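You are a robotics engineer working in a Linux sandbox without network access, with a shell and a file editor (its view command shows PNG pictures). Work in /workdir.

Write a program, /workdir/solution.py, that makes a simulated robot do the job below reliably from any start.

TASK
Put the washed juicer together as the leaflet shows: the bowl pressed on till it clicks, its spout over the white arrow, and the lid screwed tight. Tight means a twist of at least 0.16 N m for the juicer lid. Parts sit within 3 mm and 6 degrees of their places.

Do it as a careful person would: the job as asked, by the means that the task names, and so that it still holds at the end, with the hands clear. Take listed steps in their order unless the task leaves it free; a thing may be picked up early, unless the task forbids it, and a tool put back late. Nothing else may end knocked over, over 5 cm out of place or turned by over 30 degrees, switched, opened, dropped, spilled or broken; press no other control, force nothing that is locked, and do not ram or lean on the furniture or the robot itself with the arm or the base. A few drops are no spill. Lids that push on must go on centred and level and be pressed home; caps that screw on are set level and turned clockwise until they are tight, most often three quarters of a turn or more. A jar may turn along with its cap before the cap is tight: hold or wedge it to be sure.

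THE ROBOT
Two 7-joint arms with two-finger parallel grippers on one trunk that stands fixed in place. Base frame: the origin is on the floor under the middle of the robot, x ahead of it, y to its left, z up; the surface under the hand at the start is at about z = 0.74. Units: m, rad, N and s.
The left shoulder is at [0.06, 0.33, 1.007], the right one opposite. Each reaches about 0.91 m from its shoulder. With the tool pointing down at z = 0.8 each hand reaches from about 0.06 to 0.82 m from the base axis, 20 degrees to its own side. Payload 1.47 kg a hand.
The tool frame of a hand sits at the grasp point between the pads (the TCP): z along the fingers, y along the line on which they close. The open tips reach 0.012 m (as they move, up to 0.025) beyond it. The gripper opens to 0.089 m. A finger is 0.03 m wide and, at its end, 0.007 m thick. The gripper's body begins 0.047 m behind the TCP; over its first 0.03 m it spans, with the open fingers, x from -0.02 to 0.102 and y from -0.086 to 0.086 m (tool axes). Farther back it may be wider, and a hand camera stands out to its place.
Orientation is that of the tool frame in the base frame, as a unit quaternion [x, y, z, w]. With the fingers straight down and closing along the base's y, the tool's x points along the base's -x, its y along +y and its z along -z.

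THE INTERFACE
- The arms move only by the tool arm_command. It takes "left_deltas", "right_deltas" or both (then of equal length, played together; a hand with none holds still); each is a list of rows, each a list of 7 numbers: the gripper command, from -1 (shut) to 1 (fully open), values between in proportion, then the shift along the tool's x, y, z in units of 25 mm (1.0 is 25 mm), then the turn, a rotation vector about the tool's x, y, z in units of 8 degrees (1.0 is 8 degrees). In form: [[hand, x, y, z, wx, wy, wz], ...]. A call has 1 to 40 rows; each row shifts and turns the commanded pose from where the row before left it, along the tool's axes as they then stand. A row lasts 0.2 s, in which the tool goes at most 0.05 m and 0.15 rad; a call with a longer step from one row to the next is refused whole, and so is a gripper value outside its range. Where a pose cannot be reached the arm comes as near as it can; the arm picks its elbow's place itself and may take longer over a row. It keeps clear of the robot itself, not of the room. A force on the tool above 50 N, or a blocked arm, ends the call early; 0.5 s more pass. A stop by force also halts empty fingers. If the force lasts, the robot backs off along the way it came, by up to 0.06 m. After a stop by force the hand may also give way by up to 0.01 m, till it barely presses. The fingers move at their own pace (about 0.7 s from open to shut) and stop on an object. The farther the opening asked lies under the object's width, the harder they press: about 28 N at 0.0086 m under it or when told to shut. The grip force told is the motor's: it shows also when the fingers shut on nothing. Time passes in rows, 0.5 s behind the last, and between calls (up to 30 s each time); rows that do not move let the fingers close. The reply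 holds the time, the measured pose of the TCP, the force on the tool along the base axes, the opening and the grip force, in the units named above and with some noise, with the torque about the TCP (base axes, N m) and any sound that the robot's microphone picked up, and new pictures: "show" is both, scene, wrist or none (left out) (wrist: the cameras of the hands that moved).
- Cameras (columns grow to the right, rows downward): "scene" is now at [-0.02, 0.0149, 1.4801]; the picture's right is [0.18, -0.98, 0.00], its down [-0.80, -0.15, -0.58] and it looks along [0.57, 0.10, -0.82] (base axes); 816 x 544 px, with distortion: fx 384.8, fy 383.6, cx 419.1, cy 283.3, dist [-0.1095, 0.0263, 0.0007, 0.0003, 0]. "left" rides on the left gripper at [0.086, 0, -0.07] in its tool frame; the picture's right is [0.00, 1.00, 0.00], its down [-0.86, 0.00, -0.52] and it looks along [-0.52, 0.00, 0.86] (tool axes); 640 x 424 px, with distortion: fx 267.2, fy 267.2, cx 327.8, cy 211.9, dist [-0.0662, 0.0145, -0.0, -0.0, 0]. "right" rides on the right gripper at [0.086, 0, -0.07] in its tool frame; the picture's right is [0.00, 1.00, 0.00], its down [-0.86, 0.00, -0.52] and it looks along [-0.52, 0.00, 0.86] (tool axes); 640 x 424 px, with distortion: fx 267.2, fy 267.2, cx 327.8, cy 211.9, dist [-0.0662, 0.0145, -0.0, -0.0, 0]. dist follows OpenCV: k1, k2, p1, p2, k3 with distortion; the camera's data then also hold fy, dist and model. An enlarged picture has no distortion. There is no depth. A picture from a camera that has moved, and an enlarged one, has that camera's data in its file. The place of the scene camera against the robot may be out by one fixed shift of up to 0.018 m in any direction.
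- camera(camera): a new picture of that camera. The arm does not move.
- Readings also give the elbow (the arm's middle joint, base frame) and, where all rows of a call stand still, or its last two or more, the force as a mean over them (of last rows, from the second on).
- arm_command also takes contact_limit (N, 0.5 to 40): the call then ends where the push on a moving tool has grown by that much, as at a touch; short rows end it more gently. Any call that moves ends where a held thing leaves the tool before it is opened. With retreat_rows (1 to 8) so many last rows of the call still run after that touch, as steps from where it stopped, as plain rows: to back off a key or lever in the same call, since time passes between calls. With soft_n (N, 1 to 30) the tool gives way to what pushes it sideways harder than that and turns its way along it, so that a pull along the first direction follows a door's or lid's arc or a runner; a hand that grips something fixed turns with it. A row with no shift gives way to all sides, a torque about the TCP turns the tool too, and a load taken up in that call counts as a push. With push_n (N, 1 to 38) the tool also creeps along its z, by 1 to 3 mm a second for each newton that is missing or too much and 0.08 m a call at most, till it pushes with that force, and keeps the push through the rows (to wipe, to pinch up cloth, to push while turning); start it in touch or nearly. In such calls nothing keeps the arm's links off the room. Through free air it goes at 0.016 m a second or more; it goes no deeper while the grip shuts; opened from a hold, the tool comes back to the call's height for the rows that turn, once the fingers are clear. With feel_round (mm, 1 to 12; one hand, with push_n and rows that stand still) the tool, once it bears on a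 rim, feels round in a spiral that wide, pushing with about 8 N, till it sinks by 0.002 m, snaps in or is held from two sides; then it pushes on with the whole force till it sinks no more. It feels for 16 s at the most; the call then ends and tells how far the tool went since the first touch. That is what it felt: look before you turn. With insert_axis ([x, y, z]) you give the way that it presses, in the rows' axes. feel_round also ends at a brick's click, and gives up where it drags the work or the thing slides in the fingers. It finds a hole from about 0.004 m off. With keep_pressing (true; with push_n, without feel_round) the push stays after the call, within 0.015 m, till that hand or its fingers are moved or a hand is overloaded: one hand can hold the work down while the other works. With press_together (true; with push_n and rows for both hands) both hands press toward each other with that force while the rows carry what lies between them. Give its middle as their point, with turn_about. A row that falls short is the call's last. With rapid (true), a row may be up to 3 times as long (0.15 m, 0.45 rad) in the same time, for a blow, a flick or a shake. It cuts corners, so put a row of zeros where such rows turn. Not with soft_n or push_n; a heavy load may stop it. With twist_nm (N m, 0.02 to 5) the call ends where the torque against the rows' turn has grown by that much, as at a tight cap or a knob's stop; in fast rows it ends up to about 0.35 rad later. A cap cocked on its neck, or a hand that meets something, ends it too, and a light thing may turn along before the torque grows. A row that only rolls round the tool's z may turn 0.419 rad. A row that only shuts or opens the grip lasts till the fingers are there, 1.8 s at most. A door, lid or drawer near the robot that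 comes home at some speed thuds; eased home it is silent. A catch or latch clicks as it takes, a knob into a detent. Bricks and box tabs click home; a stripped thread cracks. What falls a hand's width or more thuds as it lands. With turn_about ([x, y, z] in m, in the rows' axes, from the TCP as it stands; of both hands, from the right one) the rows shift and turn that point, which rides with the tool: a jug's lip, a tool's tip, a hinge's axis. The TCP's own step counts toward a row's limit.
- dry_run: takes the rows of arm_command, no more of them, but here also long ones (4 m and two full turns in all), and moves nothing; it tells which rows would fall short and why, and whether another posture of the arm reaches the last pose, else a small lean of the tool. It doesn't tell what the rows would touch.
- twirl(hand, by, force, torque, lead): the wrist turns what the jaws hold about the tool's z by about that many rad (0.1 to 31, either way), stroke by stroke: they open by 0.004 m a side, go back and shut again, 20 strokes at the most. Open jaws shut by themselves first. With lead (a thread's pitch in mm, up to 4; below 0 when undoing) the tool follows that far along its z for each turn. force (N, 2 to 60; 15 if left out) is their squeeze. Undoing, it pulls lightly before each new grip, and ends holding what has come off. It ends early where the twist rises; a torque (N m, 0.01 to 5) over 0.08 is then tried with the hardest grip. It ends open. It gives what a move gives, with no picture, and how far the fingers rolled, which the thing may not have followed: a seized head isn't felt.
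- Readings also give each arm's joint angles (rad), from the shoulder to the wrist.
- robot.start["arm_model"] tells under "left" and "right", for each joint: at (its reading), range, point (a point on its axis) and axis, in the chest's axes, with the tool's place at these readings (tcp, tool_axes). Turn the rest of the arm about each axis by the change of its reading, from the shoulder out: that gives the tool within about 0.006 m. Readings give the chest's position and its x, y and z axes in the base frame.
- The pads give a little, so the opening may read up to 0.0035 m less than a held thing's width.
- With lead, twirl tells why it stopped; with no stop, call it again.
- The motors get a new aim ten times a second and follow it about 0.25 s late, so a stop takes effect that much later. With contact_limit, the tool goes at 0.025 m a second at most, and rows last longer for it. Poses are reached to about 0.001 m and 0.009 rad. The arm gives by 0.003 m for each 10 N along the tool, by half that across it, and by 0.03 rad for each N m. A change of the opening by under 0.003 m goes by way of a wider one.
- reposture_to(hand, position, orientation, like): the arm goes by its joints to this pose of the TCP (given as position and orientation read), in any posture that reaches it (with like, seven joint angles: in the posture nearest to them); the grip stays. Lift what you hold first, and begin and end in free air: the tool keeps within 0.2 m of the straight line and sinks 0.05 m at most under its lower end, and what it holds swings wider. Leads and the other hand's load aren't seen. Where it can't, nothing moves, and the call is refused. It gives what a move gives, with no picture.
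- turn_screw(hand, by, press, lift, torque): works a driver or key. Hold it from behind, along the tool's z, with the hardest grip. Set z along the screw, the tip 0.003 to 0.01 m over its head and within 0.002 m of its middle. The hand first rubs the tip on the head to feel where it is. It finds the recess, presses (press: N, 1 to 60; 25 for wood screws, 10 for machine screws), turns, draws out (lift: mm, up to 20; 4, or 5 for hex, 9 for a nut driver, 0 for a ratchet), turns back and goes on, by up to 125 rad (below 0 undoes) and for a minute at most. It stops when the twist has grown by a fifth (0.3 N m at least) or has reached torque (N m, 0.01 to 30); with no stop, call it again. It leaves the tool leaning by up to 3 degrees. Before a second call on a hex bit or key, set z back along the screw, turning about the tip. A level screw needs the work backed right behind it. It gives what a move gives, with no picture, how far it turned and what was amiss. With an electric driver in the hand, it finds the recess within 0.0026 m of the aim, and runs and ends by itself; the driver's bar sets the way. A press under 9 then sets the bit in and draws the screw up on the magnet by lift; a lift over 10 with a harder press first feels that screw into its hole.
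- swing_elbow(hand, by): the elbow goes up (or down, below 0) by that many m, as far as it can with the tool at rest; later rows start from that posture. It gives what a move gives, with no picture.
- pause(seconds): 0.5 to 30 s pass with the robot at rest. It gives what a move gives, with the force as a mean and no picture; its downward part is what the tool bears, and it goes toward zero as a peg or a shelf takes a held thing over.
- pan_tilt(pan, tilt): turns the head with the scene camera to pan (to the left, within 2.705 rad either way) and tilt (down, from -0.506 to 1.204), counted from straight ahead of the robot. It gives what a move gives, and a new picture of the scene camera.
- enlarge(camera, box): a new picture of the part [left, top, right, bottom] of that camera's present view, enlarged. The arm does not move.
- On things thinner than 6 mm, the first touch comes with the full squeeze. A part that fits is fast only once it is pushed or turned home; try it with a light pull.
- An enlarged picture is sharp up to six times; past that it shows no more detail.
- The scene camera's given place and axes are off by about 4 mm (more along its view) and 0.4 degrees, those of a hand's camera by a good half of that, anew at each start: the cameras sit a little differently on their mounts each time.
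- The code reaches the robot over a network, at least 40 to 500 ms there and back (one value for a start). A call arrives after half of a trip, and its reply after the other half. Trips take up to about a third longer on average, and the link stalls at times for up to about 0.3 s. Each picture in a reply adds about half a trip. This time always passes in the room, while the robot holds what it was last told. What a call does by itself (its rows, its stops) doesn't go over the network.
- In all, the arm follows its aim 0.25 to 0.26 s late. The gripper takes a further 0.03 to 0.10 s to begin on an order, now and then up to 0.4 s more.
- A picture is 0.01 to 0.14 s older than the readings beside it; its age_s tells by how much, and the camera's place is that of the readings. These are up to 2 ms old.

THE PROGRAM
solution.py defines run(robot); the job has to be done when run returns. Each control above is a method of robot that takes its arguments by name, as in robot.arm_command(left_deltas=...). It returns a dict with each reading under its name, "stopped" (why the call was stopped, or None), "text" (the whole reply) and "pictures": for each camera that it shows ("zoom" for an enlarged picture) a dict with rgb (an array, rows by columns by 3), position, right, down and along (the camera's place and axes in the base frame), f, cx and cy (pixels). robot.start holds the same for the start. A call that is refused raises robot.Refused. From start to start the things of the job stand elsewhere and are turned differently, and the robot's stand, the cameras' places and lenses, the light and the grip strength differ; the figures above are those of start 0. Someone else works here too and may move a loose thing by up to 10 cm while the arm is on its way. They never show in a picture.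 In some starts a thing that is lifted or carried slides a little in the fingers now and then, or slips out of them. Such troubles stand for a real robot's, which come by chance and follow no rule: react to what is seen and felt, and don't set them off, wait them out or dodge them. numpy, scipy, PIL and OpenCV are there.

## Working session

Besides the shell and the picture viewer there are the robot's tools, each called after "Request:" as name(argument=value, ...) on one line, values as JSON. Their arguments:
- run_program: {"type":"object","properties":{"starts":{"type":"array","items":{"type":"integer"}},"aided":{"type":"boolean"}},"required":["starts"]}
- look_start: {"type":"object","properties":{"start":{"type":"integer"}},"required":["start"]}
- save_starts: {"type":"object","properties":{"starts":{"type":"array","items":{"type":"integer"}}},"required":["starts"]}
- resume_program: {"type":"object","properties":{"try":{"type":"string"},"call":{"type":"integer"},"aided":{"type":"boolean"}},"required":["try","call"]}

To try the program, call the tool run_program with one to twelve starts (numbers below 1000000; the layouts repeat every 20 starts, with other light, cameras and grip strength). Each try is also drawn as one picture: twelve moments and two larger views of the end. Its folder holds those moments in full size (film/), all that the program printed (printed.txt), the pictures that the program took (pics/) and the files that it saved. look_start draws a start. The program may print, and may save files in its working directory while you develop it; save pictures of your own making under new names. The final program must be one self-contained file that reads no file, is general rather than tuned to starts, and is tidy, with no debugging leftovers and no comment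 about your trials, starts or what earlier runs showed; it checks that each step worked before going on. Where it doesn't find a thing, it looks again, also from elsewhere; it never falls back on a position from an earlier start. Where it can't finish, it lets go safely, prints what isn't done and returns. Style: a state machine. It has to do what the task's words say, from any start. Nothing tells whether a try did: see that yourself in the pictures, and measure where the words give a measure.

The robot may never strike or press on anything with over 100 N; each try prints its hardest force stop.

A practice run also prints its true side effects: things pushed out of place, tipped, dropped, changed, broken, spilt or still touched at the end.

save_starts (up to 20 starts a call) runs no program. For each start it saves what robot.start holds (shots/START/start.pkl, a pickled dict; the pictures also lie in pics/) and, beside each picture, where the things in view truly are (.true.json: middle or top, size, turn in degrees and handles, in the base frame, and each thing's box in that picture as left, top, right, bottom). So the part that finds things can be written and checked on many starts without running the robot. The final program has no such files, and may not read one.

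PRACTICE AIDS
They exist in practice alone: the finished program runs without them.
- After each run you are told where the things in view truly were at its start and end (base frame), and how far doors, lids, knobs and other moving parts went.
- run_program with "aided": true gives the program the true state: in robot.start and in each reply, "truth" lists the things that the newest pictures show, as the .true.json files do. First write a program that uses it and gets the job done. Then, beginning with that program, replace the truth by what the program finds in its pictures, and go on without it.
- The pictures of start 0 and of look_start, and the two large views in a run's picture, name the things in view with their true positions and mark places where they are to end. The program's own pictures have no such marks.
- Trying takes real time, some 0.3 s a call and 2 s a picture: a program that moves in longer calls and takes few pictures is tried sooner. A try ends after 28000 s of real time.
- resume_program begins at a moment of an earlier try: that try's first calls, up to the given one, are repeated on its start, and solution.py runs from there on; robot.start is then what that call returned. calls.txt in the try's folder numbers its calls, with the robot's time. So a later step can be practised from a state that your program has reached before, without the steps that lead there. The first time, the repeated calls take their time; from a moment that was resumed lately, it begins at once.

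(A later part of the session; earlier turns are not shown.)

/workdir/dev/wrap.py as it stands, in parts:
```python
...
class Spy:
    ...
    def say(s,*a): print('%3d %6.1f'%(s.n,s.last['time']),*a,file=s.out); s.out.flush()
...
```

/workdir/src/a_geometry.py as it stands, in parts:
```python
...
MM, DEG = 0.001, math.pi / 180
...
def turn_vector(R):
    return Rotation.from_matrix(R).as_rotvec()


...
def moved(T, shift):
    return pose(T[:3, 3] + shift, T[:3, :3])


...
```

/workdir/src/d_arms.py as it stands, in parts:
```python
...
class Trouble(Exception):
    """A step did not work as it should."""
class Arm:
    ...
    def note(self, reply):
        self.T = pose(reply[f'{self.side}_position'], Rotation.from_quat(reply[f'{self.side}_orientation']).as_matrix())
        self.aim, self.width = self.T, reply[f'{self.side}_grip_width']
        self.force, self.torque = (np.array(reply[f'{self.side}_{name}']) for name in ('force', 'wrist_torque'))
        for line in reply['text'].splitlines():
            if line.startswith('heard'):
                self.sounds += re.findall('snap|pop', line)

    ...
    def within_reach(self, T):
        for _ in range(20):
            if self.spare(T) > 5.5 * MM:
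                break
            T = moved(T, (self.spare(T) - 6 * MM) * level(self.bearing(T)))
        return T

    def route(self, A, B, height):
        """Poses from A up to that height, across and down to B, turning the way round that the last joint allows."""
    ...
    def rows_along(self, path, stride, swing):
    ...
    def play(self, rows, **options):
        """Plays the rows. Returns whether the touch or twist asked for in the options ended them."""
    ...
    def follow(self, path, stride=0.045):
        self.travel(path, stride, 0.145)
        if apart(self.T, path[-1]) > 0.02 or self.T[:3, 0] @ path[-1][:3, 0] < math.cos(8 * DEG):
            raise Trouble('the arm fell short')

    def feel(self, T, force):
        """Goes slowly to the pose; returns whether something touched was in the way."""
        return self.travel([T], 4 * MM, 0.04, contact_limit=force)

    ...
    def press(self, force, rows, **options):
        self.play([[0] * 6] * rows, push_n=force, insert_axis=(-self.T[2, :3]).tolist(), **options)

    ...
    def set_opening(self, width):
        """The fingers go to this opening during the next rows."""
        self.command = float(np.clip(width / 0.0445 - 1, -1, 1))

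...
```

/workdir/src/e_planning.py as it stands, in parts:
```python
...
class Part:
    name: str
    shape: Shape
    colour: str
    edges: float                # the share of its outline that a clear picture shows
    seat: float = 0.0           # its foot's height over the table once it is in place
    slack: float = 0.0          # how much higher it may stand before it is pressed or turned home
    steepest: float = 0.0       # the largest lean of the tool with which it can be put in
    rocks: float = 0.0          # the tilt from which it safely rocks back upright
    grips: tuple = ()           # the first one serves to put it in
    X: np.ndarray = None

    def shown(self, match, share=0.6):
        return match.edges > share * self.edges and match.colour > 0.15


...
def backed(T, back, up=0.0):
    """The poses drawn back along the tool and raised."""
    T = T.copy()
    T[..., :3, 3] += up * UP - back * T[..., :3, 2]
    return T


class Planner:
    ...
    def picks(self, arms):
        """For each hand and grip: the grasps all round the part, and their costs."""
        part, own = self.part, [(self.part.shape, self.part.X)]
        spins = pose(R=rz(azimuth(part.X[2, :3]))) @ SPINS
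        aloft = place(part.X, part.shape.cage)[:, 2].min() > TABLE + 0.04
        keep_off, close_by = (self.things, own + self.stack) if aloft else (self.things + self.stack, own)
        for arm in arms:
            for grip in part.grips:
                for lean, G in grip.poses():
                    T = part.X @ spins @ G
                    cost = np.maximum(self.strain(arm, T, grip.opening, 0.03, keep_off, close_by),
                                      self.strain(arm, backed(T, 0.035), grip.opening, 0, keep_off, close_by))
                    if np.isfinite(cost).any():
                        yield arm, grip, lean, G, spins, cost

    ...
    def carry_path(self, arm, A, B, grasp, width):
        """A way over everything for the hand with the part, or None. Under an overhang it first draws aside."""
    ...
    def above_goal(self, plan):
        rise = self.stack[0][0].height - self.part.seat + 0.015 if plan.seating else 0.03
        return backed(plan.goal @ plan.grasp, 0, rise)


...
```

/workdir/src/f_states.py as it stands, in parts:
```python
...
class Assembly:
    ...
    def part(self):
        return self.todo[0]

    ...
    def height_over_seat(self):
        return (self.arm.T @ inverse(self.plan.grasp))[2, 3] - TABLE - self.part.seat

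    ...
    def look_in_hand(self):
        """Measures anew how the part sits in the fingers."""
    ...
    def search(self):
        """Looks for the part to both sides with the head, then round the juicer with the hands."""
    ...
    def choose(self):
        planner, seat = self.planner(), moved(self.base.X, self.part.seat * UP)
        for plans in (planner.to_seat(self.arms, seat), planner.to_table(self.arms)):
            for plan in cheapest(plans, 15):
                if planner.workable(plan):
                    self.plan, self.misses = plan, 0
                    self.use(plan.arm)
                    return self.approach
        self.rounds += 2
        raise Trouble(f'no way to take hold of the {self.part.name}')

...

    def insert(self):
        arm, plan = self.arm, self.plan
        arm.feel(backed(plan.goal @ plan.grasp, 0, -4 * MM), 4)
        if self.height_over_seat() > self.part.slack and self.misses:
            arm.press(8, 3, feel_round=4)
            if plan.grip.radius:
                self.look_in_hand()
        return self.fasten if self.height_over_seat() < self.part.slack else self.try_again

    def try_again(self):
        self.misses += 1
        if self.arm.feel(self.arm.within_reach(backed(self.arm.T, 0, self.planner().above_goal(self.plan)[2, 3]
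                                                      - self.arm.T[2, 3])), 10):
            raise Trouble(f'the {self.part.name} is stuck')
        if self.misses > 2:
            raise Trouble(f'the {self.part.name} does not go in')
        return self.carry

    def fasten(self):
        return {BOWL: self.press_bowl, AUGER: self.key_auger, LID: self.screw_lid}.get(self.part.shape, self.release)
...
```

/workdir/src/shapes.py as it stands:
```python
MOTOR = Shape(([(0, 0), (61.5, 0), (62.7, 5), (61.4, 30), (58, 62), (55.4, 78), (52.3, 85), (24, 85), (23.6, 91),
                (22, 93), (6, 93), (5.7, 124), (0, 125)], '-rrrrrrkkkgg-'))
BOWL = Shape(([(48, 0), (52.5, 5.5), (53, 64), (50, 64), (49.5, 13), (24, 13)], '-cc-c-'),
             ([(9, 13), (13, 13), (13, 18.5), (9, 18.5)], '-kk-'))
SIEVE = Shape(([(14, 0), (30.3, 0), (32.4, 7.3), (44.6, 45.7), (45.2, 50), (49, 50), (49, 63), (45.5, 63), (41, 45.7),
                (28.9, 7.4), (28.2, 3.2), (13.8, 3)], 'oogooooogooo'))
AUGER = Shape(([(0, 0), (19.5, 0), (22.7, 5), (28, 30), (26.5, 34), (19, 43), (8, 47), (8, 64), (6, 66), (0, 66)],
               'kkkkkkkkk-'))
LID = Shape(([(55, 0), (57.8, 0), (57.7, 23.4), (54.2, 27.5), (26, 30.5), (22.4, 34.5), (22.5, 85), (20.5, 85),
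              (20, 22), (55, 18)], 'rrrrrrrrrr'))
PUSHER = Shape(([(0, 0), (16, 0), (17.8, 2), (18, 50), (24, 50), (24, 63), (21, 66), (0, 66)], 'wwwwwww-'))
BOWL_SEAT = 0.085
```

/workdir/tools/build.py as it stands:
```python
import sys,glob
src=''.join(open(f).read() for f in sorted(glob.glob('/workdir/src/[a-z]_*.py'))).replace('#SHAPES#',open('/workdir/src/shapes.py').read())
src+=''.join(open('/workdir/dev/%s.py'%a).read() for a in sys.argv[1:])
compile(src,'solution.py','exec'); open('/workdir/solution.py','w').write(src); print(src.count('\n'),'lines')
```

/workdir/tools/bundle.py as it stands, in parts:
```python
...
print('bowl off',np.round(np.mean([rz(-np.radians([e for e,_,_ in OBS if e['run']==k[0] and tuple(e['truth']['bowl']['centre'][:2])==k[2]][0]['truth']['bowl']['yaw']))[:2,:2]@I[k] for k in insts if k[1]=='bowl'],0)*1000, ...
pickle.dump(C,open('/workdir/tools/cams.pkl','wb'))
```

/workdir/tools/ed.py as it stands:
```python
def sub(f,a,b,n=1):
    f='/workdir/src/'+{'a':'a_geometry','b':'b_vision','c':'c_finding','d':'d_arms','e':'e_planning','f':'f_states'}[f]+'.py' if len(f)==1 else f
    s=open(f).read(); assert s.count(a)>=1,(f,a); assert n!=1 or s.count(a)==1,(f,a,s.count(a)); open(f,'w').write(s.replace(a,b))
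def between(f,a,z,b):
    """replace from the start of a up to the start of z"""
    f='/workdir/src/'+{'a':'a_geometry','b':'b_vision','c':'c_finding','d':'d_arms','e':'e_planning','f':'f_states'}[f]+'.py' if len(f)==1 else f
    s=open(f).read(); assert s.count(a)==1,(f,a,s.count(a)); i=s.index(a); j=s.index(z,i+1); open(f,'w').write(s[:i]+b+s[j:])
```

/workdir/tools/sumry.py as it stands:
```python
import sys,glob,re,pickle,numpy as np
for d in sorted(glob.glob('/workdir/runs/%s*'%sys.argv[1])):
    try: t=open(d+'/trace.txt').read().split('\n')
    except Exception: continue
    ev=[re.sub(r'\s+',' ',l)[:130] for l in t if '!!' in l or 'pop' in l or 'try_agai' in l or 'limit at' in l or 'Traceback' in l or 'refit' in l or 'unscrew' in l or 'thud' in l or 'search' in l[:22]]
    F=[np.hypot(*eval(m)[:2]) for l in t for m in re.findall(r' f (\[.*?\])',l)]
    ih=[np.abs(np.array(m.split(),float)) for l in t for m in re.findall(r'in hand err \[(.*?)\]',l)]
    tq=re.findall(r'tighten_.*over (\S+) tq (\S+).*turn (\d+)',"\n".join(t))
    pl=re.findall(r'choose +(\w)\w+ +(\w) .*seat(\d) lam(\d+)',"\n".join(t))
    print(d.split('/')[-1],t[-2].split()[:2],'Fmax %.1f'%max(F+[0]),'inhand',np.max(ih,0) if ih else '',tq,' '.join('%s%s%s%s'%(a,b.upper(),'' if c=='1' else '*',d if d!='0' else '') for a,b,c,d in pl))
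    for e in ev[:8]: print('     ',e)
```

Request:
run_program(starts=[2,6,8,9,10,12], aided=true)

```text
start 2: the program ran to its end; ended at 360 s after 176 calls; force stops 0; side effects: none; picture: runs/031_start2/film.png
truly, at the start (base frame, m): juicer sieve middle [0.695, -0.195, 0.771], turned 19.0 degrees; juicer auger middle [0.524, -0.239, 0.773], turned 32.0 degrees; juicer pusher middle [0.436, -0.135, 0.773], turned -161.0 degrees; juicer bowl middle [0.622, 0.225, 0.772], turned 166.0 degrees; juicer lid middle [0.414, 0.059, 0.782], turned 72.0 degrees; juicer motor middle [0.57, -0.025, 0.802], turned -90.0 degrees
truly, at the end (base frame, m): juicer sieve middle [0.57, -0.025, 0.87], turned 35.0 degrees; juicer auger middle [0.57, -0.025, 0.877], turned 28.0 degrees; juicer pusher middle [0.57, -0.026, 0.947], turned -86.0 degrees; juicer bowl middle [0.548, -0.036, 0.857], turned -91.0 degrees; juicer lid middle [0.57, -0.025, 0.922], turned 37.0 degrees; yellow bottle collar middle [0.455, 0.455, 0.751], turned 90.0 degrees; mineral cartridge middle [0.605, -0.675, 0.785], turned 90.0 degrees; baby bottle caddy middle [0.595, 0.675, 0.76], turned -90.0 degrees; blue bottle collar middle [0.545, 0.455, 0.751], turned 90.0 degrees; filter seal middle [0.53, -0.815, 0.76], turned 90.0 degrees; blue bottle hood middle [0.465, 0.365, 0.762], turned 90.0 degrees; sediment cartridge middle [0.655, -0.605, 0.785], turned 90.0 degrees; pink bottle hood middle [0.555, 0.365, 0.762], turned 90.0 degrees; filter seal middle [0.53, -0.89, 0.76], turned 90.0 degrees; pink bottle collar middle [0.635, 0.455, 0.751], turned 90.0 degrees; seal board middle [0.53, -0.89, 0.749], turned -90.0 degrees
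The juicer is put together.

start 6: the program ran to its end; ended at 402 s after 196 calls; force stops 0; side effects: none; picture: runs/031_start6/film.png
truly, at the start (base frame, m): juicer sieve middle [0.692, -0.131, 0.771], turned -23.0 degrees; juicer auger middle [0.479, -0.032, 0.773], turned 4.0 degrees; juicer pusher middle [0.439, 0.072, 0.773], turned -86.0 degrees; juicer bowl middle [0.709, 0.289, 0.772], turned -70.0 degrees; juicer lid middle [0.469, 0.28, 0.782], turned 139.0 degrees; juicer motor middle [0.62, 0.025, 0.802], turned -90.0 degrees; blue bottle hood middle [0.515, 0.415, 0.762], turned 90.0 degrees; pink bottle hood middle [0.605, 0.415, 0.762], turned 90.0 degrees; yellow bottle collar middle [0.505, 0.505, 0.751], turned 90.0 degrees
truly, at the end (base frame, m): juicer sieve middle [0.62, 0.026, 0.87], turned -39.0 degrees; juicer pusher middle [0.62, 0.025, 0.947], turned -71.0 degrees; juicer bowl middle [0.599, 0.014, 0.857], turned -90.0 degrees; juicer lid middle [0.62, 0.025, 0.922], turned 136.0 degrees; yellow bottle collar middle [0.505, 0.505, 0.751], turned 90.0 degrees; blue bottle hood middle [0.515, 0.415, 0.762], turned 90.0 degrees; filter seal middle [0.58, -0.765, 0.76], turned 90.0 degrees; mineral cartridge middle [0.655, -0.625, 0.785], turned 90.0 degrees; blue bottle collar middle [0.595, 0.505, 0.751], turned 90.0 degrees; filter seal middle [0.58, -0.84, 0.76], turned 90.0 degrees; pink bottle hood middle [0.605, 0.415, 0.762], turned 90.0 degrees; baby bottle caddy middle [0.645, 0.725, 0.76], turned -90.0 degrees; seal board middle [0.58, -0.84, 0.749], turned -90.0 degrees; sediment cartridge middle [0.705, -0.555, 0.785], turned 90.0 degrees
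carry: the part slipped out of the fingers
The juicer is put together.

start 8: the program ran to its end; ended at 475 s after 227 calls; force stops 0; side effects: none; picture: runs/031_start8/film.png
truly, at the start (base frame, m): juicer sieve middle [0.724, -0.13, 0.771], turned -138.0 degrees; juicer auger middle [0.486, 0.028, 0.773], turned -110.0 degrees; juicer pusher middle [0.513, -0.194, 0.773], turned 114.0 degrees; juicer bowl middle [0.698, 0.261, 0.772], turned -30.0 degrees; juicer lid middle [0.525, 0.229, 0.782], turned 93.0 degrees; juicer motor middle [0.62, 0.025, 0.802], turned -90.0 degrees
truly, at the end (base frame, m): juicer sieve middle [0.619, 0.025, 0.87], turned -84.0 degrees; juicer pusher middle [0.62, 0.024, 0.947], turned 128.0 degrees; juicer bowl middle [0.599, 0.014, 0.857], turned -90.0 degrees; juicer lid middle [0.62, 0.025, 0.922], turned 73.0 degrees; yellow bottle collar middle [0.505, 0.505, 0.751], turned 90.0 degrees; blue bottle hood middle [0.515, 0.415, 0.762], turned 90.0 degrees; filter seal middle [0.58, -0.765, 0.76], turned 90.0 degrees; mineral cartridge middle [0.655, -0.625, 0.785], turned 90.0 degrees; blue bottle collar middle [0.595, 0.505, 0.751], turned 90.0 degrees; filter seal middle [0.58, -0.84, 0.76], turned 90.0 degrees; baby bottle caddy middle [0.645, 0.725, 0.76], turned -90.0 degrees; pink bottle hood middle [0.605, 0.415, 0.762], turned 90.0 degrees; seal board middle [0.58, -0.84, 0.749], turned -90.0 degrees; sediment cartridge middle [0.705, -0.555, 0.785], turned 90.0 degrees
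carry: the part slipped out of the fingers
carry: the part slipped out of the fingers
carry: the part slipped out of the fingers
The juicer is put together.

start 9: the program ran to its end; ended at 329 s after 178 calls; force stops 0; side effects: none; picture: runs/031_start9/film.png
truly, at the start (base frame, m): juicer sieve middle [0.706, -0.227, 0.771], turned -85.0 degrees; juicer auger middle [0.471, -0.232, 0.773], turned 14.0 degrees; juicer pusher middle [0.6, -0.243, 0.773], turned 114.0 degrees; juicer bowl middle [0.673, 0.127, 0.772], turned 75.0 degrees; juicer lid middle [0.444, 0.061, 0.782], turned -139.0 degrees; blue bottle hood middle [0.515, 0.315, 0.762], turned 90.0 degrees; juicer motor middle [0.62, -0.075, 0.802], turned -90.0 degrees; pink bottle hood middle [0.605, 0.315, 0.762], turned 90.0 degrees
truly, at the end (base frame, m): juicer sieve middle [0.619, -0.074, 0.87], turned -52.0 degrees; juicer auger middle [0.62, -0.075, 0.877], turned 33.0 degrees; juicer pusher middle [0.619, -0.076, 0.947], turned 113.0 degrees; juicer bowl middle [0.599, -0.087, 0.857], turned -88.0 degrees; juicer lid middle [0.62, -0.075, 0.922], turned -155.0 degrees; yellow bottle collar middle [0.505, 0.405, 0.751], turned 90.0 degrees; mineral cartridge middle [0.655, -0.725, 0.785], turned 90.0 degrees; baby bottle caddy middle [0.645, 0.625, 0.76], turned -90.0 degrees; blue baby bottle middle [0.515, 0.925, 0.8], turned -130.0 degrees; sediment cartridge middle [0.705, -0.655, 0.785], turned 90.0 degrees; blue bottle collar middle [0.595, 0.405, 0.751], turned 90.0 degrees; filter seal middle [0.58, -0.865, 0.76], turned 90.0 degrees; blue bottle hood middle [0.515, 0.315, 0.762], turned 90.0 degrees
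The juicer is put together.

start 10: the program ran to its end; ended at 687 s after 337 calls; force stops 0; side effects: none; picture: runs/031_start10/film.png
truly, at the start (base frame, m): juicer sieve middle [0.674, -0.123, 0.771], turned 60.0 degrees; juicer auger middle [0.532, -0.122, 0.773], turned -97.0 degrees; juicer pusher middle [0.547, -0.196, 0.773], turned 83.0 degrees; juicer bowl middle [0.655, 0.212, 0.772], turned 11.0 degrees; juicer lid middle [0.453, 0.048, 0.782], turned 108.0 degrees; juicer motor middle [0.62, 0.025, 0.802], turned -90.0 degrees
truly, at the end (base frame, m): juicer sieve middle [0.621, 0.026, 0.87], turned 38.0 degrees; juicer pusher middle [0.62, 0.026, 0.947], turned 98.0 degrees; juicer bowl middle [0.599, 0.014, 0.857], turned -90.0 degrees; juicer lid middle [0.62, 0.025, 0.922], turned 142.0 degrees; yellow bottle collar middle [0.505, 0.505, 0.751], turned 90.0 degrees; blue bottle hood middle [0.515, 0.415, 0.762], turned 90.0 degrees; filter seal middle [0.58, -0.765, 0.76], turned 90.0 degrees; mineral cartridge middle [0.655, -0.625, 0.785], turned 90.0 degrees; blue bottle collar middle [0.595, 0.505, 0.751], turned 90.0 degrees; filter seal middle [0.58, -0.84, 0.76], turned 90.0 degrees; baby bottle caddy middle [0.645, 0.725, 0.76], turned -90.0 degrees; pink bottle hood middle [0.605, 0.415, 0.762], turned 90.0 degrees; seal board middle [0.58, -0.84, 0.749], turned -90.0 degrees; sediment cartridge middle [0.707, -0.558, 0.785], turned 90.0 degrees
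carry: the part slipped out of the fingers
close_in: the hand touched something
close_in: the hand touched something
close_in: the hand touched something
close_in: the hand touched something
close_in: the hand touched something
carry: the part slipped out of the fingers
carry: the part slipped out of the fingers
carry: the part slipped out of the fingers
The juicer is put together.

start 12: the program ran to its end; ended at 397 s after 218 calls; force stops 0; side effects: none; picture: runs/031_start12/film.png
truly, at the start (base frame, m): juicer sieve middle [0.685, -0.149, 0.771], turned -51.0 degrees; juicer auger middle [0.512, -0.168, 0.773], turned 129.0 degrees; juicer pusher middle [0.498, -0.052, 0.773], turned 42.0 degrees; juicer bowl middle [0.722, 0.173, 0.772], turned -93.0 degrees; juicer lid middle [0.51, 0.182, 0.782], turned 165.0 degrees; juicer motor middle [0.62, 0.025, 0.802], turned -90.0 degrees
truly, at the end (base frame, m): juicer sieve middle [0.62, 0.026, 0.87], turned -66.0 degrees; juicer pusher middle [0.62, 0.024, 0.947], turned 136.0 degrees; juicer bowl middle [0.599, 0.014, 0.857], turned -90.0 degrees; juicer lid middle [0.62, 0.025, 0.922], turned 147.0 degrees; yellow bottle collar middle [0.505, 0.505, 0.751], turned 90.0 degrees; blue bottle hood middle [0.515, 0.415, 0.762], turned 90.0 degrees; filter seal middle [0.58, -0.765, 0.76], turned 90.0 degrees; mineral cartridge middle [0.655, -0.625, 0.785], turned 90.0 degrees; blue bottle collar middle [0.595, 0.505, 0.751], turned 90.0 degrees; filter seal middle [0.58, -0.84, 0.76], turned 90.0 degrees; baby bottle caddy middle [0.645, 0.725, 0.76], turned -90.0 degrees; pink bottle hood middle [0.605, 0.415, 0.762], turned 90.0 degrees; seal board middle [0.58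, -0.84, 0.749], turned -90.0 degrees; sediment cartridge middle [0.705, -0.555, 0.785], turned 90.0 degrees
carry: the part slipped out of the fingers
The juicer is put together.
```

```bash
cd /workdir; python3 tools/sumry.py 031; grep -v "in hand\|  f " runs/031_start10/trace.txt | cut -c1-175 | sed -n 4,100p | grep -v "recover\|release\|check "
```

```text
031_start10 ['337', '687.3'] Fmax 2.3 inhand [1.8 1.5 1.2] [('-1.7', '0.28', '341')] bL sR sR*135 sR*135 sR*105 sR*135 sR*135 sR*135 sR*135 sR15 aL aR*75 aL aL lL pL10
       64 124.8 !! carry Trouble('the part slipped out of the fingers')
       74 149.6 !! close_in Trouble('the hand touched something')
       84 174.6 !! close_in Trouble('the hand touched something')
       94 199.6 !! close_in Trouble('the hand touched something')
      104 225.0 !! close_in Trouble('the hand touched something')
      114 250.5 !! close_in Trouble('the hand touched something')
      132 286.5 .. arm_command ['heard: thud'] stopped in row 13 (right hand): the held thing left the tool; the commanded pose is now t
      132 286.5 !! carry Trouble('the part slipped out of the fingers')
031_start12 ['218', '397.2'] Fmax 1.2 inhand [0.7 1.3 0.9] [('-1.9', '0.28', '351')] bL sR aL lL pL10 pR*60 pL10
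      160 293.8 .. arm_command ['heard: thud'] stopped in row 10 (left hand): the held thing left the tool; the commanded pose is now th
      160 293.8 !! carry Trouble('the part slipped out of the fingers')
      206 378.1 try_agai pusher l at [ 621 24 1012] t0 w 47.0 over 64.5 (0.0s)
031_start2 ['176', '359.7'] Fmax 1.8 inhand [0.8 1.6 1. ] [('-0.5', '0.30', '342')] bL bL sR aR lR pR
031_start6 ['196', '401.6'] Fmax 1.2 inhand [0.9 1.4 1.7] [('0.5', '0.31', '347')] bL sR aL lL lL pL10
       70 148.4 try_agai sieve r at [620 25 937] t0 w 7.6 over 66.9 (0.0s)
      124 245.3 !! carry Trouble('the part slipped out of the fingers')
031_start8 ['227', '475.1'] Fmax 2.5 inhand [1.5 0.7 0.7] [('-2.7', '0.29', '350')] bL bL sR sR aR10 aR30 lL pL10
       36 88.3 !! carry Trouble('the part slipped out of the fingers')
       83 171.7 !! carry Trouble('the part slipped out of the fingers')
      127 255.8 !! carry Trouble('the part slipped out of the fingers')
031_start9 ['178', '328.9'] Fmax 1.0 inhand [1.6 1.1 0.7] [('-1.5', '0.28', '348')] bL sR aR lR pR
       71 139.8 try_agai sieve r at [621 -77 936] t0 w 7.7 over 65.3 (0.0s)
 23   60.9 survey   bowl   r at [640 232 772] t0 err [0.1 1.7 0.2] t0 yaw 0.1 leaflet 0.846 (0.5s)
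 24   60.9 choose   bowl   l at [640 232 772] t0 plan c0.1 seat1 lam0 lean 0/0 roll 1.1/-0.4 goal [0.62 0.02 0.82] t0 (0.1s)
 26   66.1 approach bowl   l at [641 232 772] t0 err [0.9 1.1 0.2] t0 yaw -0.3 (0.1s)
 31   74.1 close_in bowl   l at [641 232 772] t0 err [ 0.7  0.8 -0. ] t0 yaw 0.1 (0.3s)
 34   77.8 take_hol bowl   l at [640 233 778] t0 err [-0.7 -0.5  0.4] t0 yaw -0.9 w 4.7 over -78.6 (0.1s)
 36   82.7 carry    bowl   l at [571  73 911] t0 w 4.7 over 53.9 (0.0s)
 43   91.1 align    bowl   l at [619  25 867] t0 w 4.7 over 10.3 (0.5s)
 44   92.8     .. arm_command ['heard: snap'] stopped in row 4 (left hand): the force on the tool changed by as much as was asked; the commanded pose now lies on the row's lin
 44   92.8 insert   bowl   l at [619  25 857] t0 w 4.7 over -0.3 (0.0s)
 44   92.8 press_bo bowl   l at [619  25 857] t0 w 4.7 over -0.3 (0.0s)
 51  104.2 survey   sieve  l at [ 676 -122  772] t0 err [2.3 0.9 0.6] t0 leaflet 0.846 (0.4s)
 52  104.2 choose   sieve  r at [ 676 -122  772] t0 plan c0.1 seat1 lam0 lean 0/0 roll 0.0/-0.5 goal [0.62 0.03 0.84] t0 (0.2s)
 54  110.1 approach sieve  r at [ 674 -124  771] t0 err [ 0.2 -0.7  0.5] t0 (0.1s)
 59  118.4 close_in sieve  r at [ 673 -124  771] t0 err [-0.8 -0.9 -0. ] t0 (0.2s)
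 62  121.8 take_hol sieve  r at [ 674 -125  779] t0 err [-0.9  1.   0.6] t2 w 7.6 over -91.9 (0.1s)
 64  124.8     .. arm_command [] stopped in row 11 (right hand): the held thing left the tool; the commanded pose is now the measured one
 64  124.8   !! carry Trouble('the part slipped out of the fingers')
 64  124.8 carry    sieve  r at [ 674 -125  771] t0 (0.0s)
 70  136.4 survey   sieve  r at [ 799 -442  771] t180 err [ 4.9 -1.6  0.3] t180 leaflet 0.846 (3.9s)
 71  136.4 choose   sieve  r at [ 799 -442  771] t180 plan c20.6 seat0 lam135 lean 45/66 roll -2.0/-1.8 goal [ 0.44 -0.18  0.77] t69 (0.5s)
 73  145.8 approach sieve  r at [ 794 -441  771] t180 err [-0.3 -0.9  0. ] t180 (0.1s)
 74  149.6   !! close_in Trouble('the hand touched something')
 74  149.6 close_in sieve  r at [ 794 -441  771] t180 (0.0s)
 80  161.2 survey   sieve  r at [ 799 -442  771] t180 err [ 4.9 -1.7  0.3] t180 leaflet 0.846 (4.2s)
 81  161.2 choose   sieve  r at [ 799 -442  771] t180 plan c20.7 seat0 lam135 lean 45/66 roll -1.9/-1.8 goal [ 0.44 -0.18  0.77] t69 (0.5s)
 83  170.7 approach sieve  r at [ 794 -441  771] t180 err [-0.3 -0.9 -0. ] t180 (0.1s)
 84  174.6   !! close_in Trouble('the hand touched something')
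 84  174.6 close_in sieve  r at [ 794 -441  771] t180 (0.0s)
 90  186.4 survey   sieve  r at [ 799 -442  771] t180 err [ 4.9 -1.7  0.3] t180 leaflet 0.846 (4.0s)
 91  186.4 choose   sieve  r at [ 799 -442  771] t180 plan c20.4 seat0 lam105 lean 75/36 roll 0.6/-1.2 goal [ 0.67 -0.13  0.77] t69 (0.5s)
 93  195.9 approach sieve  r at [ 794 -441  770] t179 err [-0.5 -0.9 -0.6] t180 (0.1s)
 94  199.6   !! close_in Trouble('the hand touched something')
 94  199.6 close_in sieve  r at [ 794 -441  770] t179 (0.0s)
100  211.7 survey   sieve  r at [ 799 -442  771] t180 err [ 4.9 -1.7  0.3] t180 leaflet 0.846 (4.1s)
101  211.7 choose   sieve  r at [ 799 -442  771] t180 plan c20.6 seat0 lam135 lean 45/66 roll -2.0/-1.8 goal [ 0.44 -0.18  0.77] t69 (0.5s)
103  221.2 approach sieve  r at [ 794 -441  771] t180 err [-0.1 -1.2 -0.1] t180 (0.1s)
104  225.0   !! close_in Trouble('the hand touched something')
104  225.0 close_in sieve  r at [ 794 -441  771] t180 (0.0s)
110  237.1 survey   sieve  r at [ 799 -442  771] t180 err [ 4.9 -1.7  0.3] t180 leaflet 0.846 (4.3s)
111  237.1 choose   sieve  r at [ 799 -442  771] t180 plan c20.7 seat0 lam135 lean 45/66 roll -1.9/-1.8 goal [ 0.44 -0.18  0.77] t69 (0.5s)
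113  246.7 approach sieve  r at [ 794 -441  771] t180 err [-0.5 -1.  -0. ] t180 (0.1s)
114  250.5   !! close_in Trouble('the hand touched something')
114  250.5 close_in sieve  r at [ 794 -441  771] t180 (0.0s)
120  262.0 survey   sieve  r at [ 799 -442  771] t180 err [ 4.9 -1.7  0.3] t180 leaflet 0.846 (4.0s)
121  262.0 choose   sieve  r at [ 799 -442  771] t180 plan c20.6 seat0 lam135 lean 45/66 roll -2.1/-1.8 goal [ 0.44 -0.18  0.77] t69 (0.5s)
123  271.4 approach sieve  r at [ 793 -441  771] t180 err [-0.5 -0.9  0. ] t180 (0.1s)
128  279.6 close_in sieve  r at [ 794 -441  771] t180 err [-0.2 -0.7  0.4] t180 (0.2s)
131  283.2 take_hol sieve  r at [ 795 -442  778] t180 err [0.6 0.2 0.4] t180 w 71.4 over -29.1 (0.1s)
132  286.5     .. arm_command ['heard: thud'] stopped in row 13 (right hand): the held thing left the tool; the commanded pose is now the measured one
132  286.5   !! carry Trouble('the part slipped out of the fingers')
132  286.5 carry    sieve  r at [ 795 -441  771] t180 (0.0s)
138  297.9 survey   sieve  r at [ 796 -441  771] t180 err [ 4.9 -1.   0.4] t180 leaflet 0.846 (4.1s)
139  297.9 choose   sieve  r at [ 796 -441  771] t180 plan c20.7 seat0 lam135 lean 45/66 roll -2.1/-1.8 goal [ 0.44 -0.18  0.77] t69 (0.5s)
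141  307.5 approach sieve  r at [ 791 -440  771] t180 err [-0.2 -0.5  0.1] t180 (0.1s)
146  315.7 close_in sieve  r at [ 791 -440  771] t180 err [ 0.1 -0.3 -0. ] t180 (0.2s)
149  319.7 take_hol sieve  r at [ 795 -439  777] t179 err [-3.2 -3.6  4.7] t179 w 62.3 over -30.8 (0.1s)
150  328.2 carry    sieve  r at [ 457 -195  808] t69 w 61.1 over -42.3 (0.0s)
153  332.3 set_down sieve  r at [ 457 -195  778] t70 err [ 0.6  0.9 -0.6] t69 w 61.1 over -71.6 (0.2s)
155  335.0 let_go   sieve  r (0.0s)
159  344.6 survey   sieve  r at [ 444 -210  779] t68 err [ 1.9 -2.   1.2] t70 leaflet 0.846 (3.5s)
160  344.6 choose   sieve  r at [ 444 -210  779] t68 plan c2.6 seat1 lam15 lean 53/15 roll 2.4/1.4 goal [0.62 0.03 0.84] t0 (0.2s)
162  355.3 approach sieve  r at [ 443 -210  779] t70 err [ 0.7 -2.1  1. ] t70 (0.1s)
167  363.5 close_in sieve  r at [ 443 -210  778] t70 err [ 0.8 -1.7 -0.3] t70 (0.2s)
170  366.7 take_hol sieve  r at [ 436 -207  786] t72 err [ 2.1 -1.8  0.1] t73 w 5.3 over -62.8 (0.1s)
172  371.8 carry    sieve  r at [652 -34 936] t1 w 4.4 over 65.5 (0.0s)
176  376.3 align    sieve  r at [619  25 930] t1 w 4.4 over 59.9 (0.4s)
177  380.5 insert   sieve  r at [621  24 869] t1 w 4.4 over -1.1 (0.0s)
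184  392.9 survey   auger  r at [ 533 -122  773] t0 err [ 1.2 -0.5  0. ] t0 leaflet 0.846 (0.3s)
185  392.9 choose   auger  l at [ 533 -122  773] t0 plan c0.0 seat1 lam0 lean 0/0 roll -0.3/-0.0 goal [0.62 0.02 0.84] t0 (0.1s)
187  399.9 approach auger  l at [ 533 -122  773] t0 err [0.6 0.4 0.1] t0 (0.1s)
192  408.2 close_in auger  l at [ 532 -122  773] t0 err [0.4 0.4 0.1] t0 (0.1s)
195  412.1 take_hol auger  l at [ 533 -122  781] t0 err [-0.2 -0.3 -0.5] t0 w 16.0 over -97.0 (0.1s)
197  414.7     .. arm_command [] stopped in row 9 (left hand): the held thing left the tool; the commanded pose is now the measured one
197  414.7   !! carry Trouble('the part slipped out of the fingers')
197  414.7 carry    auger  l at [ 533 -122  773] t0 (0.0s)
203  427.7 survey   auger  l at [ 578 -113  768] t77 err [ 1.5 -0.4  0. ] t75 leaflet 0.846 (2.4s)
204  427.7 choose   auger  r at [ 578 -113  768] t77 plan c5.8 seat0 lam75 lean 2/60 roll -2.5/-1.9 goal [ 0.46 -0.12  0.75] t15 (0.3s)
206  435.9 approach auger  r at [ 577 -114  768] t76 err [ 0.8 -1.   0. ] t75 (0.1s)
211  444.0 close_in auger  r at [ 577 -114  768] t74 err [ 0.9 -0.6  0.1] t75 (0.1s)
214  447.4 take_hol auger  r at [ 577 -113  777] t75 err [0.6 0.5 0.1] t75 w 15.9 over -76.2 (0.1s)
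215  452.5 carry    auger  r at [ 464 -113  807] t15 w 15.8 over -69.6 (0.0s)
218  456.3 set_down auger  r at [ 464 -111  778] t15 err [0.4 0.6 0.7] t15 w 15.8 over -98.6 (0.1s)
220  459.0 let_go   auger  r (0.0s)
224  466.6 survey   auger  r at [ 463 -113  774] t0 err [ 0.1 -0.1  0.5] t0 leaflet 0.846 (0.5s)
225  466.6 choose   auger  l at [ 463 -113  774] t0 plan c0.0 seat1 lam0 lean 0/0 roll 0.0/-0.0 goal [0.62 0.02 0.84] t0 (0.1s)
```

```bash
cd /workdir && for s in 6 9; do grep -B8 -A7 "try_agai" runs/031_start$s/trace.txt | cut -c1-150 | grep -v "close_in\|approach"; echo; done;  grep -B12 -A7 "try_agai" runs/031_start12/trace.txt | cut -c1-170; grep "pusher" runs/031_start12/trace.txt | grep "survey\|choose\|set_down" | cut -c1-170
```

```text
 62  131.0 take_hol sieve  r at [ 692 -130  778] t1 err [-0.7 -0.3  0.5] t1 w 7.9 over -92.0 (0.1s)
 64  135.4 carry    sieve  r at [547  24 936] t1 w 7.9 over 65.0 (0.0s)
 65  135.4     in hand err [-0.7  0.4  0.2] tilt 1.9/2
 67  138.1     in hand err [0.2 0.7 1.1] tilt 3.7/4
 68  139.8 align    sieve  r at [620  26 931] t0 w 7.6 over 60.0 (0.4s)
 69  144.1 insert   sieve  r at [620  27 875] t0 w 7.6 over 4.6 (0.0s)
 70  148.4 try_agai sieve  r at [620  25 937] t0 w 7.6 over 66.9 (0.0s)
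 72  150.7 carry    sieve  r at [550  24 935] t0 w 7.6 over 64.4 (0.0s)
 73  150.7     in hand err [-0.8  0.1  0.8] tilt 1.2/1
 75  153.3     in hand err [-0.1 -0.1  0.5] tilt 0.4/0
 76  154.9 align    sieve  r at [620  24 932] t0 w 7.6 over 61.2 (0.2s)
 77  159.5 insert   sieve  r at [620  25 870] t0 w 7.6 over -0.6 (0.0s)
 79  162.5 release  sieve  r at [ 692 -131  772] t0 (0.0s)
 80  162.5 check    sieve  r (0.1s)

 63  125.0 take_hol sieve  r at [ 703 -227  780] t0 err [1.  1.1 0.7] t1 w 7.7 over -90.8 (0.1s)
 65  128.8 carry    sieve  r at [552 -93 937] t0 w 7.7 over 66.7 (0.0s)
 66  128.8     in hand err [-0.5  0.1  0.2] tilt 1.4/2
 68  131.0     in hand err [-0.2  0.5 -0.2] tilt 0.0/0
 69  132.2 align    sieve  r at [621 -75 930] t0 w 7.7 over 59.0 (0.2s)
 70  136.0 insert   sieve  r at [622 -77 876] t0 w 7.7 over 5.0 (0.0s)
 71  139.8 try_agai sieve  r at [621 -77 936] t0 w 7.7 over 65.3 (0.0s)
 73  141.7 carry    sieve  r at [551 -94 935] t0 w 7.7 over 64.9 (0.0s)
 74  141.7     in hand err [-1.1 -0.2  0.4] tilt 0.0/1
 76  143.9     in hand err [-0.8  0.4 -0.3] tilt 0.0/0
 77  145.1 align    sieve  r at [620 -73 931] t0 w 7.7 over 60.4 (0.2s)
 78  149.4 insert   sieve  r at [620 -74 870] t0 w 7.7 over -0.8 (0.0s)
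 80  152.2 release  sieve  r at [ 703 -227  772] t0 (0.0s)
 81  152.2 check    sieve  r (0.1s)

181  337.8 set_down pusher r at [ 521 -152  774] t0 err [ 0.6 -1.7  0.6] t2 w 47.8 over -173.9 (0.1s)
183  340.2 let_go   pusher r (0.0s)
187  348.6 survey   pusher r at [ 520 -151  773] t0 err [ 0.7 -1.4 -0.1] t0 leaflet 0.850 (0.4s)
188  348.6 choose   pusher l at [ 520 -151  773] t0 plan c0.3 seat1 lam10 lean 10/10 roll 0.0/-0.0 goal [0.62 0.03 0.91] t0 (0.1s)
190  355.5 approach pusher l at [ 519 -151  773] t0 err [-0.4 -0.9  0.1] t0 (0.1s)
195  363.2 close_in pusher l at [ 519 -150  773] t0 err [ 0.3 -0.   0.3] t0 (0.1s)
198  366.7 take_hol pusher l at [ 519 -151  781] t0 err [-0.3  1.1  0.2] t0 w 47.0 over -166.3 (0.1s)
200  371.1 carry    pusher l at [ 560   60 1014] t0 w 47.0 over 66.4 (0.0s)
201  371.1     in hand err [-0.1 -1.  -0.1] tilt 0.0/0
203  373.2     in hand err [ 0.  -0.3  0.2] tilt 0.0/0
204  374.3 align    pusher l at [ 620   25 1009] t0 w 47.0 over 61.4 (0.2s)
205  376.2 insert   pusher l at [620  25 992] t0 w 47.0 over 44.4 (0.0s)
206  378.1 try_agai pusher l at [ 621   24 1012] t0 w 47.0 over 64.5 (0.0s)
208  380.2 carry    pusher l at [ 561   59 1012] t0 w 47.0 over 64.6 (0.0s)
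209  380.2     in hand err [-0.5 -0.3  0.7] tilt 0.0/0
211  382.5     in hand err [ 0.1 -0.7  0. ] tilt 0.0/0
212  383.6 align    pusher l at [ 620   23 1009] t0 w 47.0 over 61.4 (0.2s)
213  387.8 insert   pusher l at [620  25 947] t0 w 47.0 over -0.2 (0.0s)
215  390.9 release  pusher l at [ 519 -150  773] t0 (0.0s)
216  390.9 check    pusher l (0.1s)
147  273.6 survey   pusher l at [498 -53 773] t0 err [-0.1 -1.1  0. ] t0 leaflet 0.850 (0.2s)
148  273.6 choose   pusher l at [498 -53 773] t0 plan c0.5 seat1 lam10 lean 10/10 roll -2.0/-0.0 goal [0.62 0.03 0.91] t0 (0.1s)
166  306.5 survey   pusher l at [ 649 -207  762] t79 err [ 1.2 -2.1  0.2] t82 leaflet 0.850 (2.3s)
167  306.5 choose   pusher r at [ 649 -207  762] t79 plan c3.9 seat0 lam60 lean 19/60 roll -0.9/-0.2 goal [ 0.52 -0.15  0.74] t0 (0.4s)
181  337.8 set_down pusher r at [ 521 -152  774] t0 err [ 0.6 -1.7  0.6] t2 w 47.8 over -173.9 (0.1s)
187  348.6 survey   pusher r at [ 520 -151  773] t0 err [ 0.7 -1.4 -0.1] t0 leaflet 0.850 (0.4s)
188  348.6 choose   pusher l at [ 520 -151  773] t0 plan c0.3 seat1 lam10 lean 10/10 roll 0.0/-0.0 goal [0.62 0.03 0.91] t0 (0.1s)
```

```bash
cd /workdir && cat > dev/e_sv.py <<'EOF'

def _arm(robot, side, command):
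    a=Arm.__new__(Arm); sign=1 if side=='left' else -1
    a.robot,a.side=robot,side; a.shoulder=np.array([0.06,sign*0.33,1.007]); a.command,a.holding,a.parked,a.correction=command,None,False,None; a.sounds=[]
    a.note(robot.start); return a
def run(robot):
    a=_arm(robot,'right',-1.0); C=a.T.copy(); print(np.round(C[:3,3]*1e3,1))
    def go(d,stride=0.004,**o):
        nonlocal C
        T=moved(C,np.array(d)*MM); a.aim=C; a.play(a.rows_along([T],stride,0.1),**o); C=T
        e=(a.T-C)[:3,3]*1e3
        r=robot.camera(camera='right'); tr=[(t['centre'],t['tilt']) for t in r['truth'] if t['name'][7:] in ('sieve',)]
        print(d,stride,list(o),'err',np.round(e,1),np.round(turn_vector(a.T[:3,:3]@C[:3,:3].T)/DEG,1),tr)
    L=dict(contact_limit=4)
    for d,s,o in [((0,0,0),.004,{}),((0,0,-48),.004,L),((0,0,0),.004,{}),((0,0,0),.004,{}),((0,0,48),.004,L),((0,0,-48),.004,L),((0,0,48),.02,{}),((0,0,-48),.02,{}),((0,0,-3),.002,L),((0,0,-3),.002,L),((0,0,-3),.002,L),((0,0,-3),.002,L)]:
        go(d,s,**o)
EOF
python3 tools/build.py e_sv
```

```text
1525 lines
```

Request:
resume_program(try="031_start9", call=69, aided=true)

```text
start 9: the program ran to its end; ended at 155 s after 24 calls; force stops 0; side effects: jc sieve is still touched; picture: runs/032_start9/film.png
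truly, at the start (base frame, m): juicer sieve middle [0.706, -0.227, 0.771], turned -85.0 degrees; juicer auger middle [0.471, -0.232, 0.773], turned 14.0 degrees; juicer pusher middle [0.6, -0.243, 0.773], turned 114.0 degrees; juicer bowl middle [0.673, 0.127, 0.772], turned 75.0 degrees; juicer lid middle [0.444, 0.061, 0.782], turned -139.0 degrees; blue bottle hood middle [0.515, 0.315, 0.762], turned 90.0 degrees; juicer motor middle [0.62, -0.075, 0.802], turned -90.0 degrees; pink bottle hood middle [0.605, 0.315, 0.762], turned 90.0 degrees
truly, at the end (base frame, m): juicer sieve middle [0.62, -0.076, 0.87], turned -52.0 degrees; juicer auger middle [0.471, -0.232, 0.773], turned 14.0 degrees; juicer pusher middle [0.6, -0.243, 0.773], turned 114.0 degrees; juicer bowl middle [0.599, -0.087, 0.857], turned -88.0 degrees; juicer lid middle [0.444, 0.061, 0.782], turned -139.0 degrees; juicer motor middle [0.62, -0.075, 0.802], turned -90.0 degrees; juicer leaflet middle [0.891, -0.006, 0.873], turned -86.0 degrees; yellow bottle collar middle [0.505, 0.405, 0.751], turned 90.0 degrees; baby bottle caddy middle [0.645, 0.625, 0.76], turned -90.0 degrees; blue baby bottle middle [0.515, 0.925, 0.8], turned -130.0 degrees; blue bottle collar middle [0.595, 0.405, 0.751], turned 90.0 degrees; blue bottle hood middle [0.515, 0.315, 0.762], turned 90.0 degrees
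[ 633.5 -119.9  974.4]
(0, 0, 0) 0.004 [] err [0.1 0.  0.1] [0. 0. 0.] [([0.62, -0.076, 0.93], 0)]
(0, 0, -48) 0.004 ['contact_limit'] err [ 1.2 -0.9  0. ] [0. 0. 0.] [([0.621, -0.077, 0.881], 0)]
(0, 0, 0) 0.004 [] err [ 1.1 -0.9 -0.1] [0. 0. 0.] [([0.621, -0.077, 0.881], 0)]
(0, 0, 0) 0.004 [] err [ 1.1 -0.9 -0.1] [0. 0. 0.] [([0.621, -0.077, 0.881], 0)]
(0, 0, 48) 0.004 ['contact_limit'] err [ 1.   0.4 -1.4] [0. 0. 0.] [([0.621, -0.076, 0.928], 0)]
(0, 0, -48) 0.004 ['contact_limit'] err [ 0.8 -0.4 -0.9] [0. 0. 0.] [([0.621, -0.077, 0.88], 0)]
(0, 0, 48) 0.02 [] err [ 1.9 -1.5 -0.2] [0. 0. 0.] [([0.622, -0.078, 0.929], 0)]
(0, 0, -48) 0.02 [] err [ 1.  -0.2 -0.9] [0. 0. 0.] [([0.621, -0.076, 0.88], 0)]
(0, 0, -3) 0.002 ['contact_limit'] err [ 0.7 -0.1 -0.6] [0. 0. 0.] [([0.621, -0.076, 0.877], 0)]
(0, 0, -3) 0.002 ['contact_limit'] err [ 0.4 -0.1  0.2] [0. 0. 0.] [([0.621, -0.076, 0.875], 1)]
(0, 0, -3) 0.002 ['contact_limit'] err [ 0.1  0.4 -0.2] [0.1 0.  0.1] [([0.62, -0.075, 0.872], 0)]
(0, 0, -3) 0.002 ['contact_limit'] err [0.2 0.4 0.4] [-0.   0.2  0.1] [([0.62, -0.076, 0.87], 0)]
```

```bash
cd /workdir && python3 - <<'EOF'
import sys; sys.path.insert(0,'/workdir/tools')
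from ed import *
between('f','    def insert(','    def try_again(','''    def insert(self):
        """Lowers the part till it touches. Where that is too early, it aims anew, and in the end feels round."""
        arm, plan = self.arm, self.plan
        for last in (False, False, True):
            arm.feel(backed(plan.goal @ plan.grasp, 0, -4 * MM), 4)
            height = self.height_over_seat()
            if height < self.part.slack:
                return self.fasten
            if not last:
                arm.follow([backed(arm.T, 0, 6 * MM)], 4 * MM)
            elif self.misses:
                arm.press(8, 3, feel_round=4)
            if plan.grip.radius:
                self.look_in_hand()
            if not last:
                arm.follow([backed(plan.goal @ plan.grasp, 0, height + 4 * MM)], 4 * MM)
        return self.fasten if self.height_over_seat() < self.part.slack else self.try_again

''')
sub('e','''    X: np.ndarray = None

''','''    X: np.ndarray = None
    tried: tuple = ()           # the tool's poses in the grasps tried so far

''')
sub('e','''                    if np.isfinite(cost).any():
''','''                    for other in part.tried:
                        cost += 3 * (abs(T - other)[:, :3] * [1, 1, 1, 15]).max((1, 2)).__lt__(0.45)
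                    if np.isfinite(cost).any():
''')
sub('e',"cost += 3 * (abs(T - other)[:, :3] * [1, 1, 1, 15]).max((1, 2)).__lt__(0.45)","cost += 3 * ((T[:, :3, 2] @ other[:3, 2] > 0.9) & (T[:, :3, 0] @ other[:3, 0] > 0.9)\n                                     & (np.linalg.norm(T[:, :3, 3] - other[:3, 3], axis=1) < 0.03))")
sub('f','''                    self.plan, self.misses = plan, 0
''','''                    self.plan, self.misses = plan, 0
                    self.part.tried += (self.part.X @ plan.grasp,)
''')
EOF
cat > dev/drops.py <<'EOF'

_DROPPED=set(); _RNG=np.random.default_rng(int(_time.time()))
WHICH=('bowl','sieve','auger','lid','pusher')
def HOOK(self,spy,name):
    if name=='carry' and self.plan.seating and self.part.name not in _DROPPED and self.part.name in WHICH:
        _DROPPED.add(self.part.name)
        arm,plan,planner=self.arm,self.plan,self.planner()
        above=planner.above_goal(plan); beside=arm.within_reach(moved(above,-0.07*above[:3,0]*[1,1,0]))
        path=planner.carry_path(arm,arm.T,beside,plan.grasp,plan.grip.width)+arm.route(beside,above,above[2,3])
        rows=arm.rows_along(path,0.03,0.145); k=int(_RNG.uniform(0.3,1.0)*len(rows))
        d=[[-1.0,*map(float,r)] for r in rows[:k]]+[[min(1,(plan.grip.width+0.012)/0.0445-1),*map(float,r)] for r in rows[k:k+2]]
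        arm.set_opening(plan.grip.width+0.012)
        for i in range(0,len(d),40): arm.note(self.robot.arm_command(**{arm.side+'_deltas':d[i:i+40]}))
        arm.holding=None; spy.say('FORCED DROP at row',k,'of',len(rows),np.round(arm.T[:3,3],2))
        raise Trouble('dropped on purpose')
EOF
python3 tools/build.py wrap drops
cat > tools/drops.py <<'EOF'
import sys,glob,re
for d in sorted(glob.glob('/workdir/runs/%s*'%sys.argv[1])):
    t=open(d+'/trace.txt').read().split('\n'); print(d.split('/')[-1],t[-2].split()[:2],open(d+'/printed.txt').read().strip().split('\n')[-1][:100])
    out=[];show=False
    for l in t:
        l=re.sub(r'\s+',' ',l).strip(); w=l.split()
        if len(w)<3: continue
        if 'on purpose' in l or 'slipped' in l: show=True; out.append('\n   %s %s'%(w[0],'DROP' if 'purpose' in l else 'SLIP'))
        elif '!!' in l: out.append('!%s:%s'%(w[0],l.split('!!')[1][:70].replace("Trouble('","").replace("')",'')))
        elif 'Traceback' in l: out.append('CRASH')
        elif show and w[2] in('survey','search'):
            m=re.search(r'at (\[.*?\]) (t\d+) err (\[.*?\]) (t\d+)',l)
            out.append('%s(%s)'%(w[2][:3],' '.join([w[3][:3],m[1],m[2]+'/'+m[4],'e%.0f'%max(abs(float(x)) for x in m[3][1:-1].split())]) if m else w[3][:3]+' ?'))
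        elif show and w[2]=='choose':
            m=re.search(r'seat(\d) lam(\d+) lean (\S+).* (t\d+)',l)
            if m: out.append('%s%s/%s'%(w[4].upper(),m[2],m[3]+('' if m[1]=='1' else '>'+m[4])))
        elif show and w[2]=='check' : out.append('ok' if 'at [' not in l else 'chk!'); show='at [' in l
        elif w[2] in('put_back','lower','refit_bo','unscrew_','try_agai'): out.append(w[2])
    s=' '.join(out); print('\n'.join(x[:700] for x in s.split('\n') if x.strip()))
EOF
```

```text
1608 lines
```

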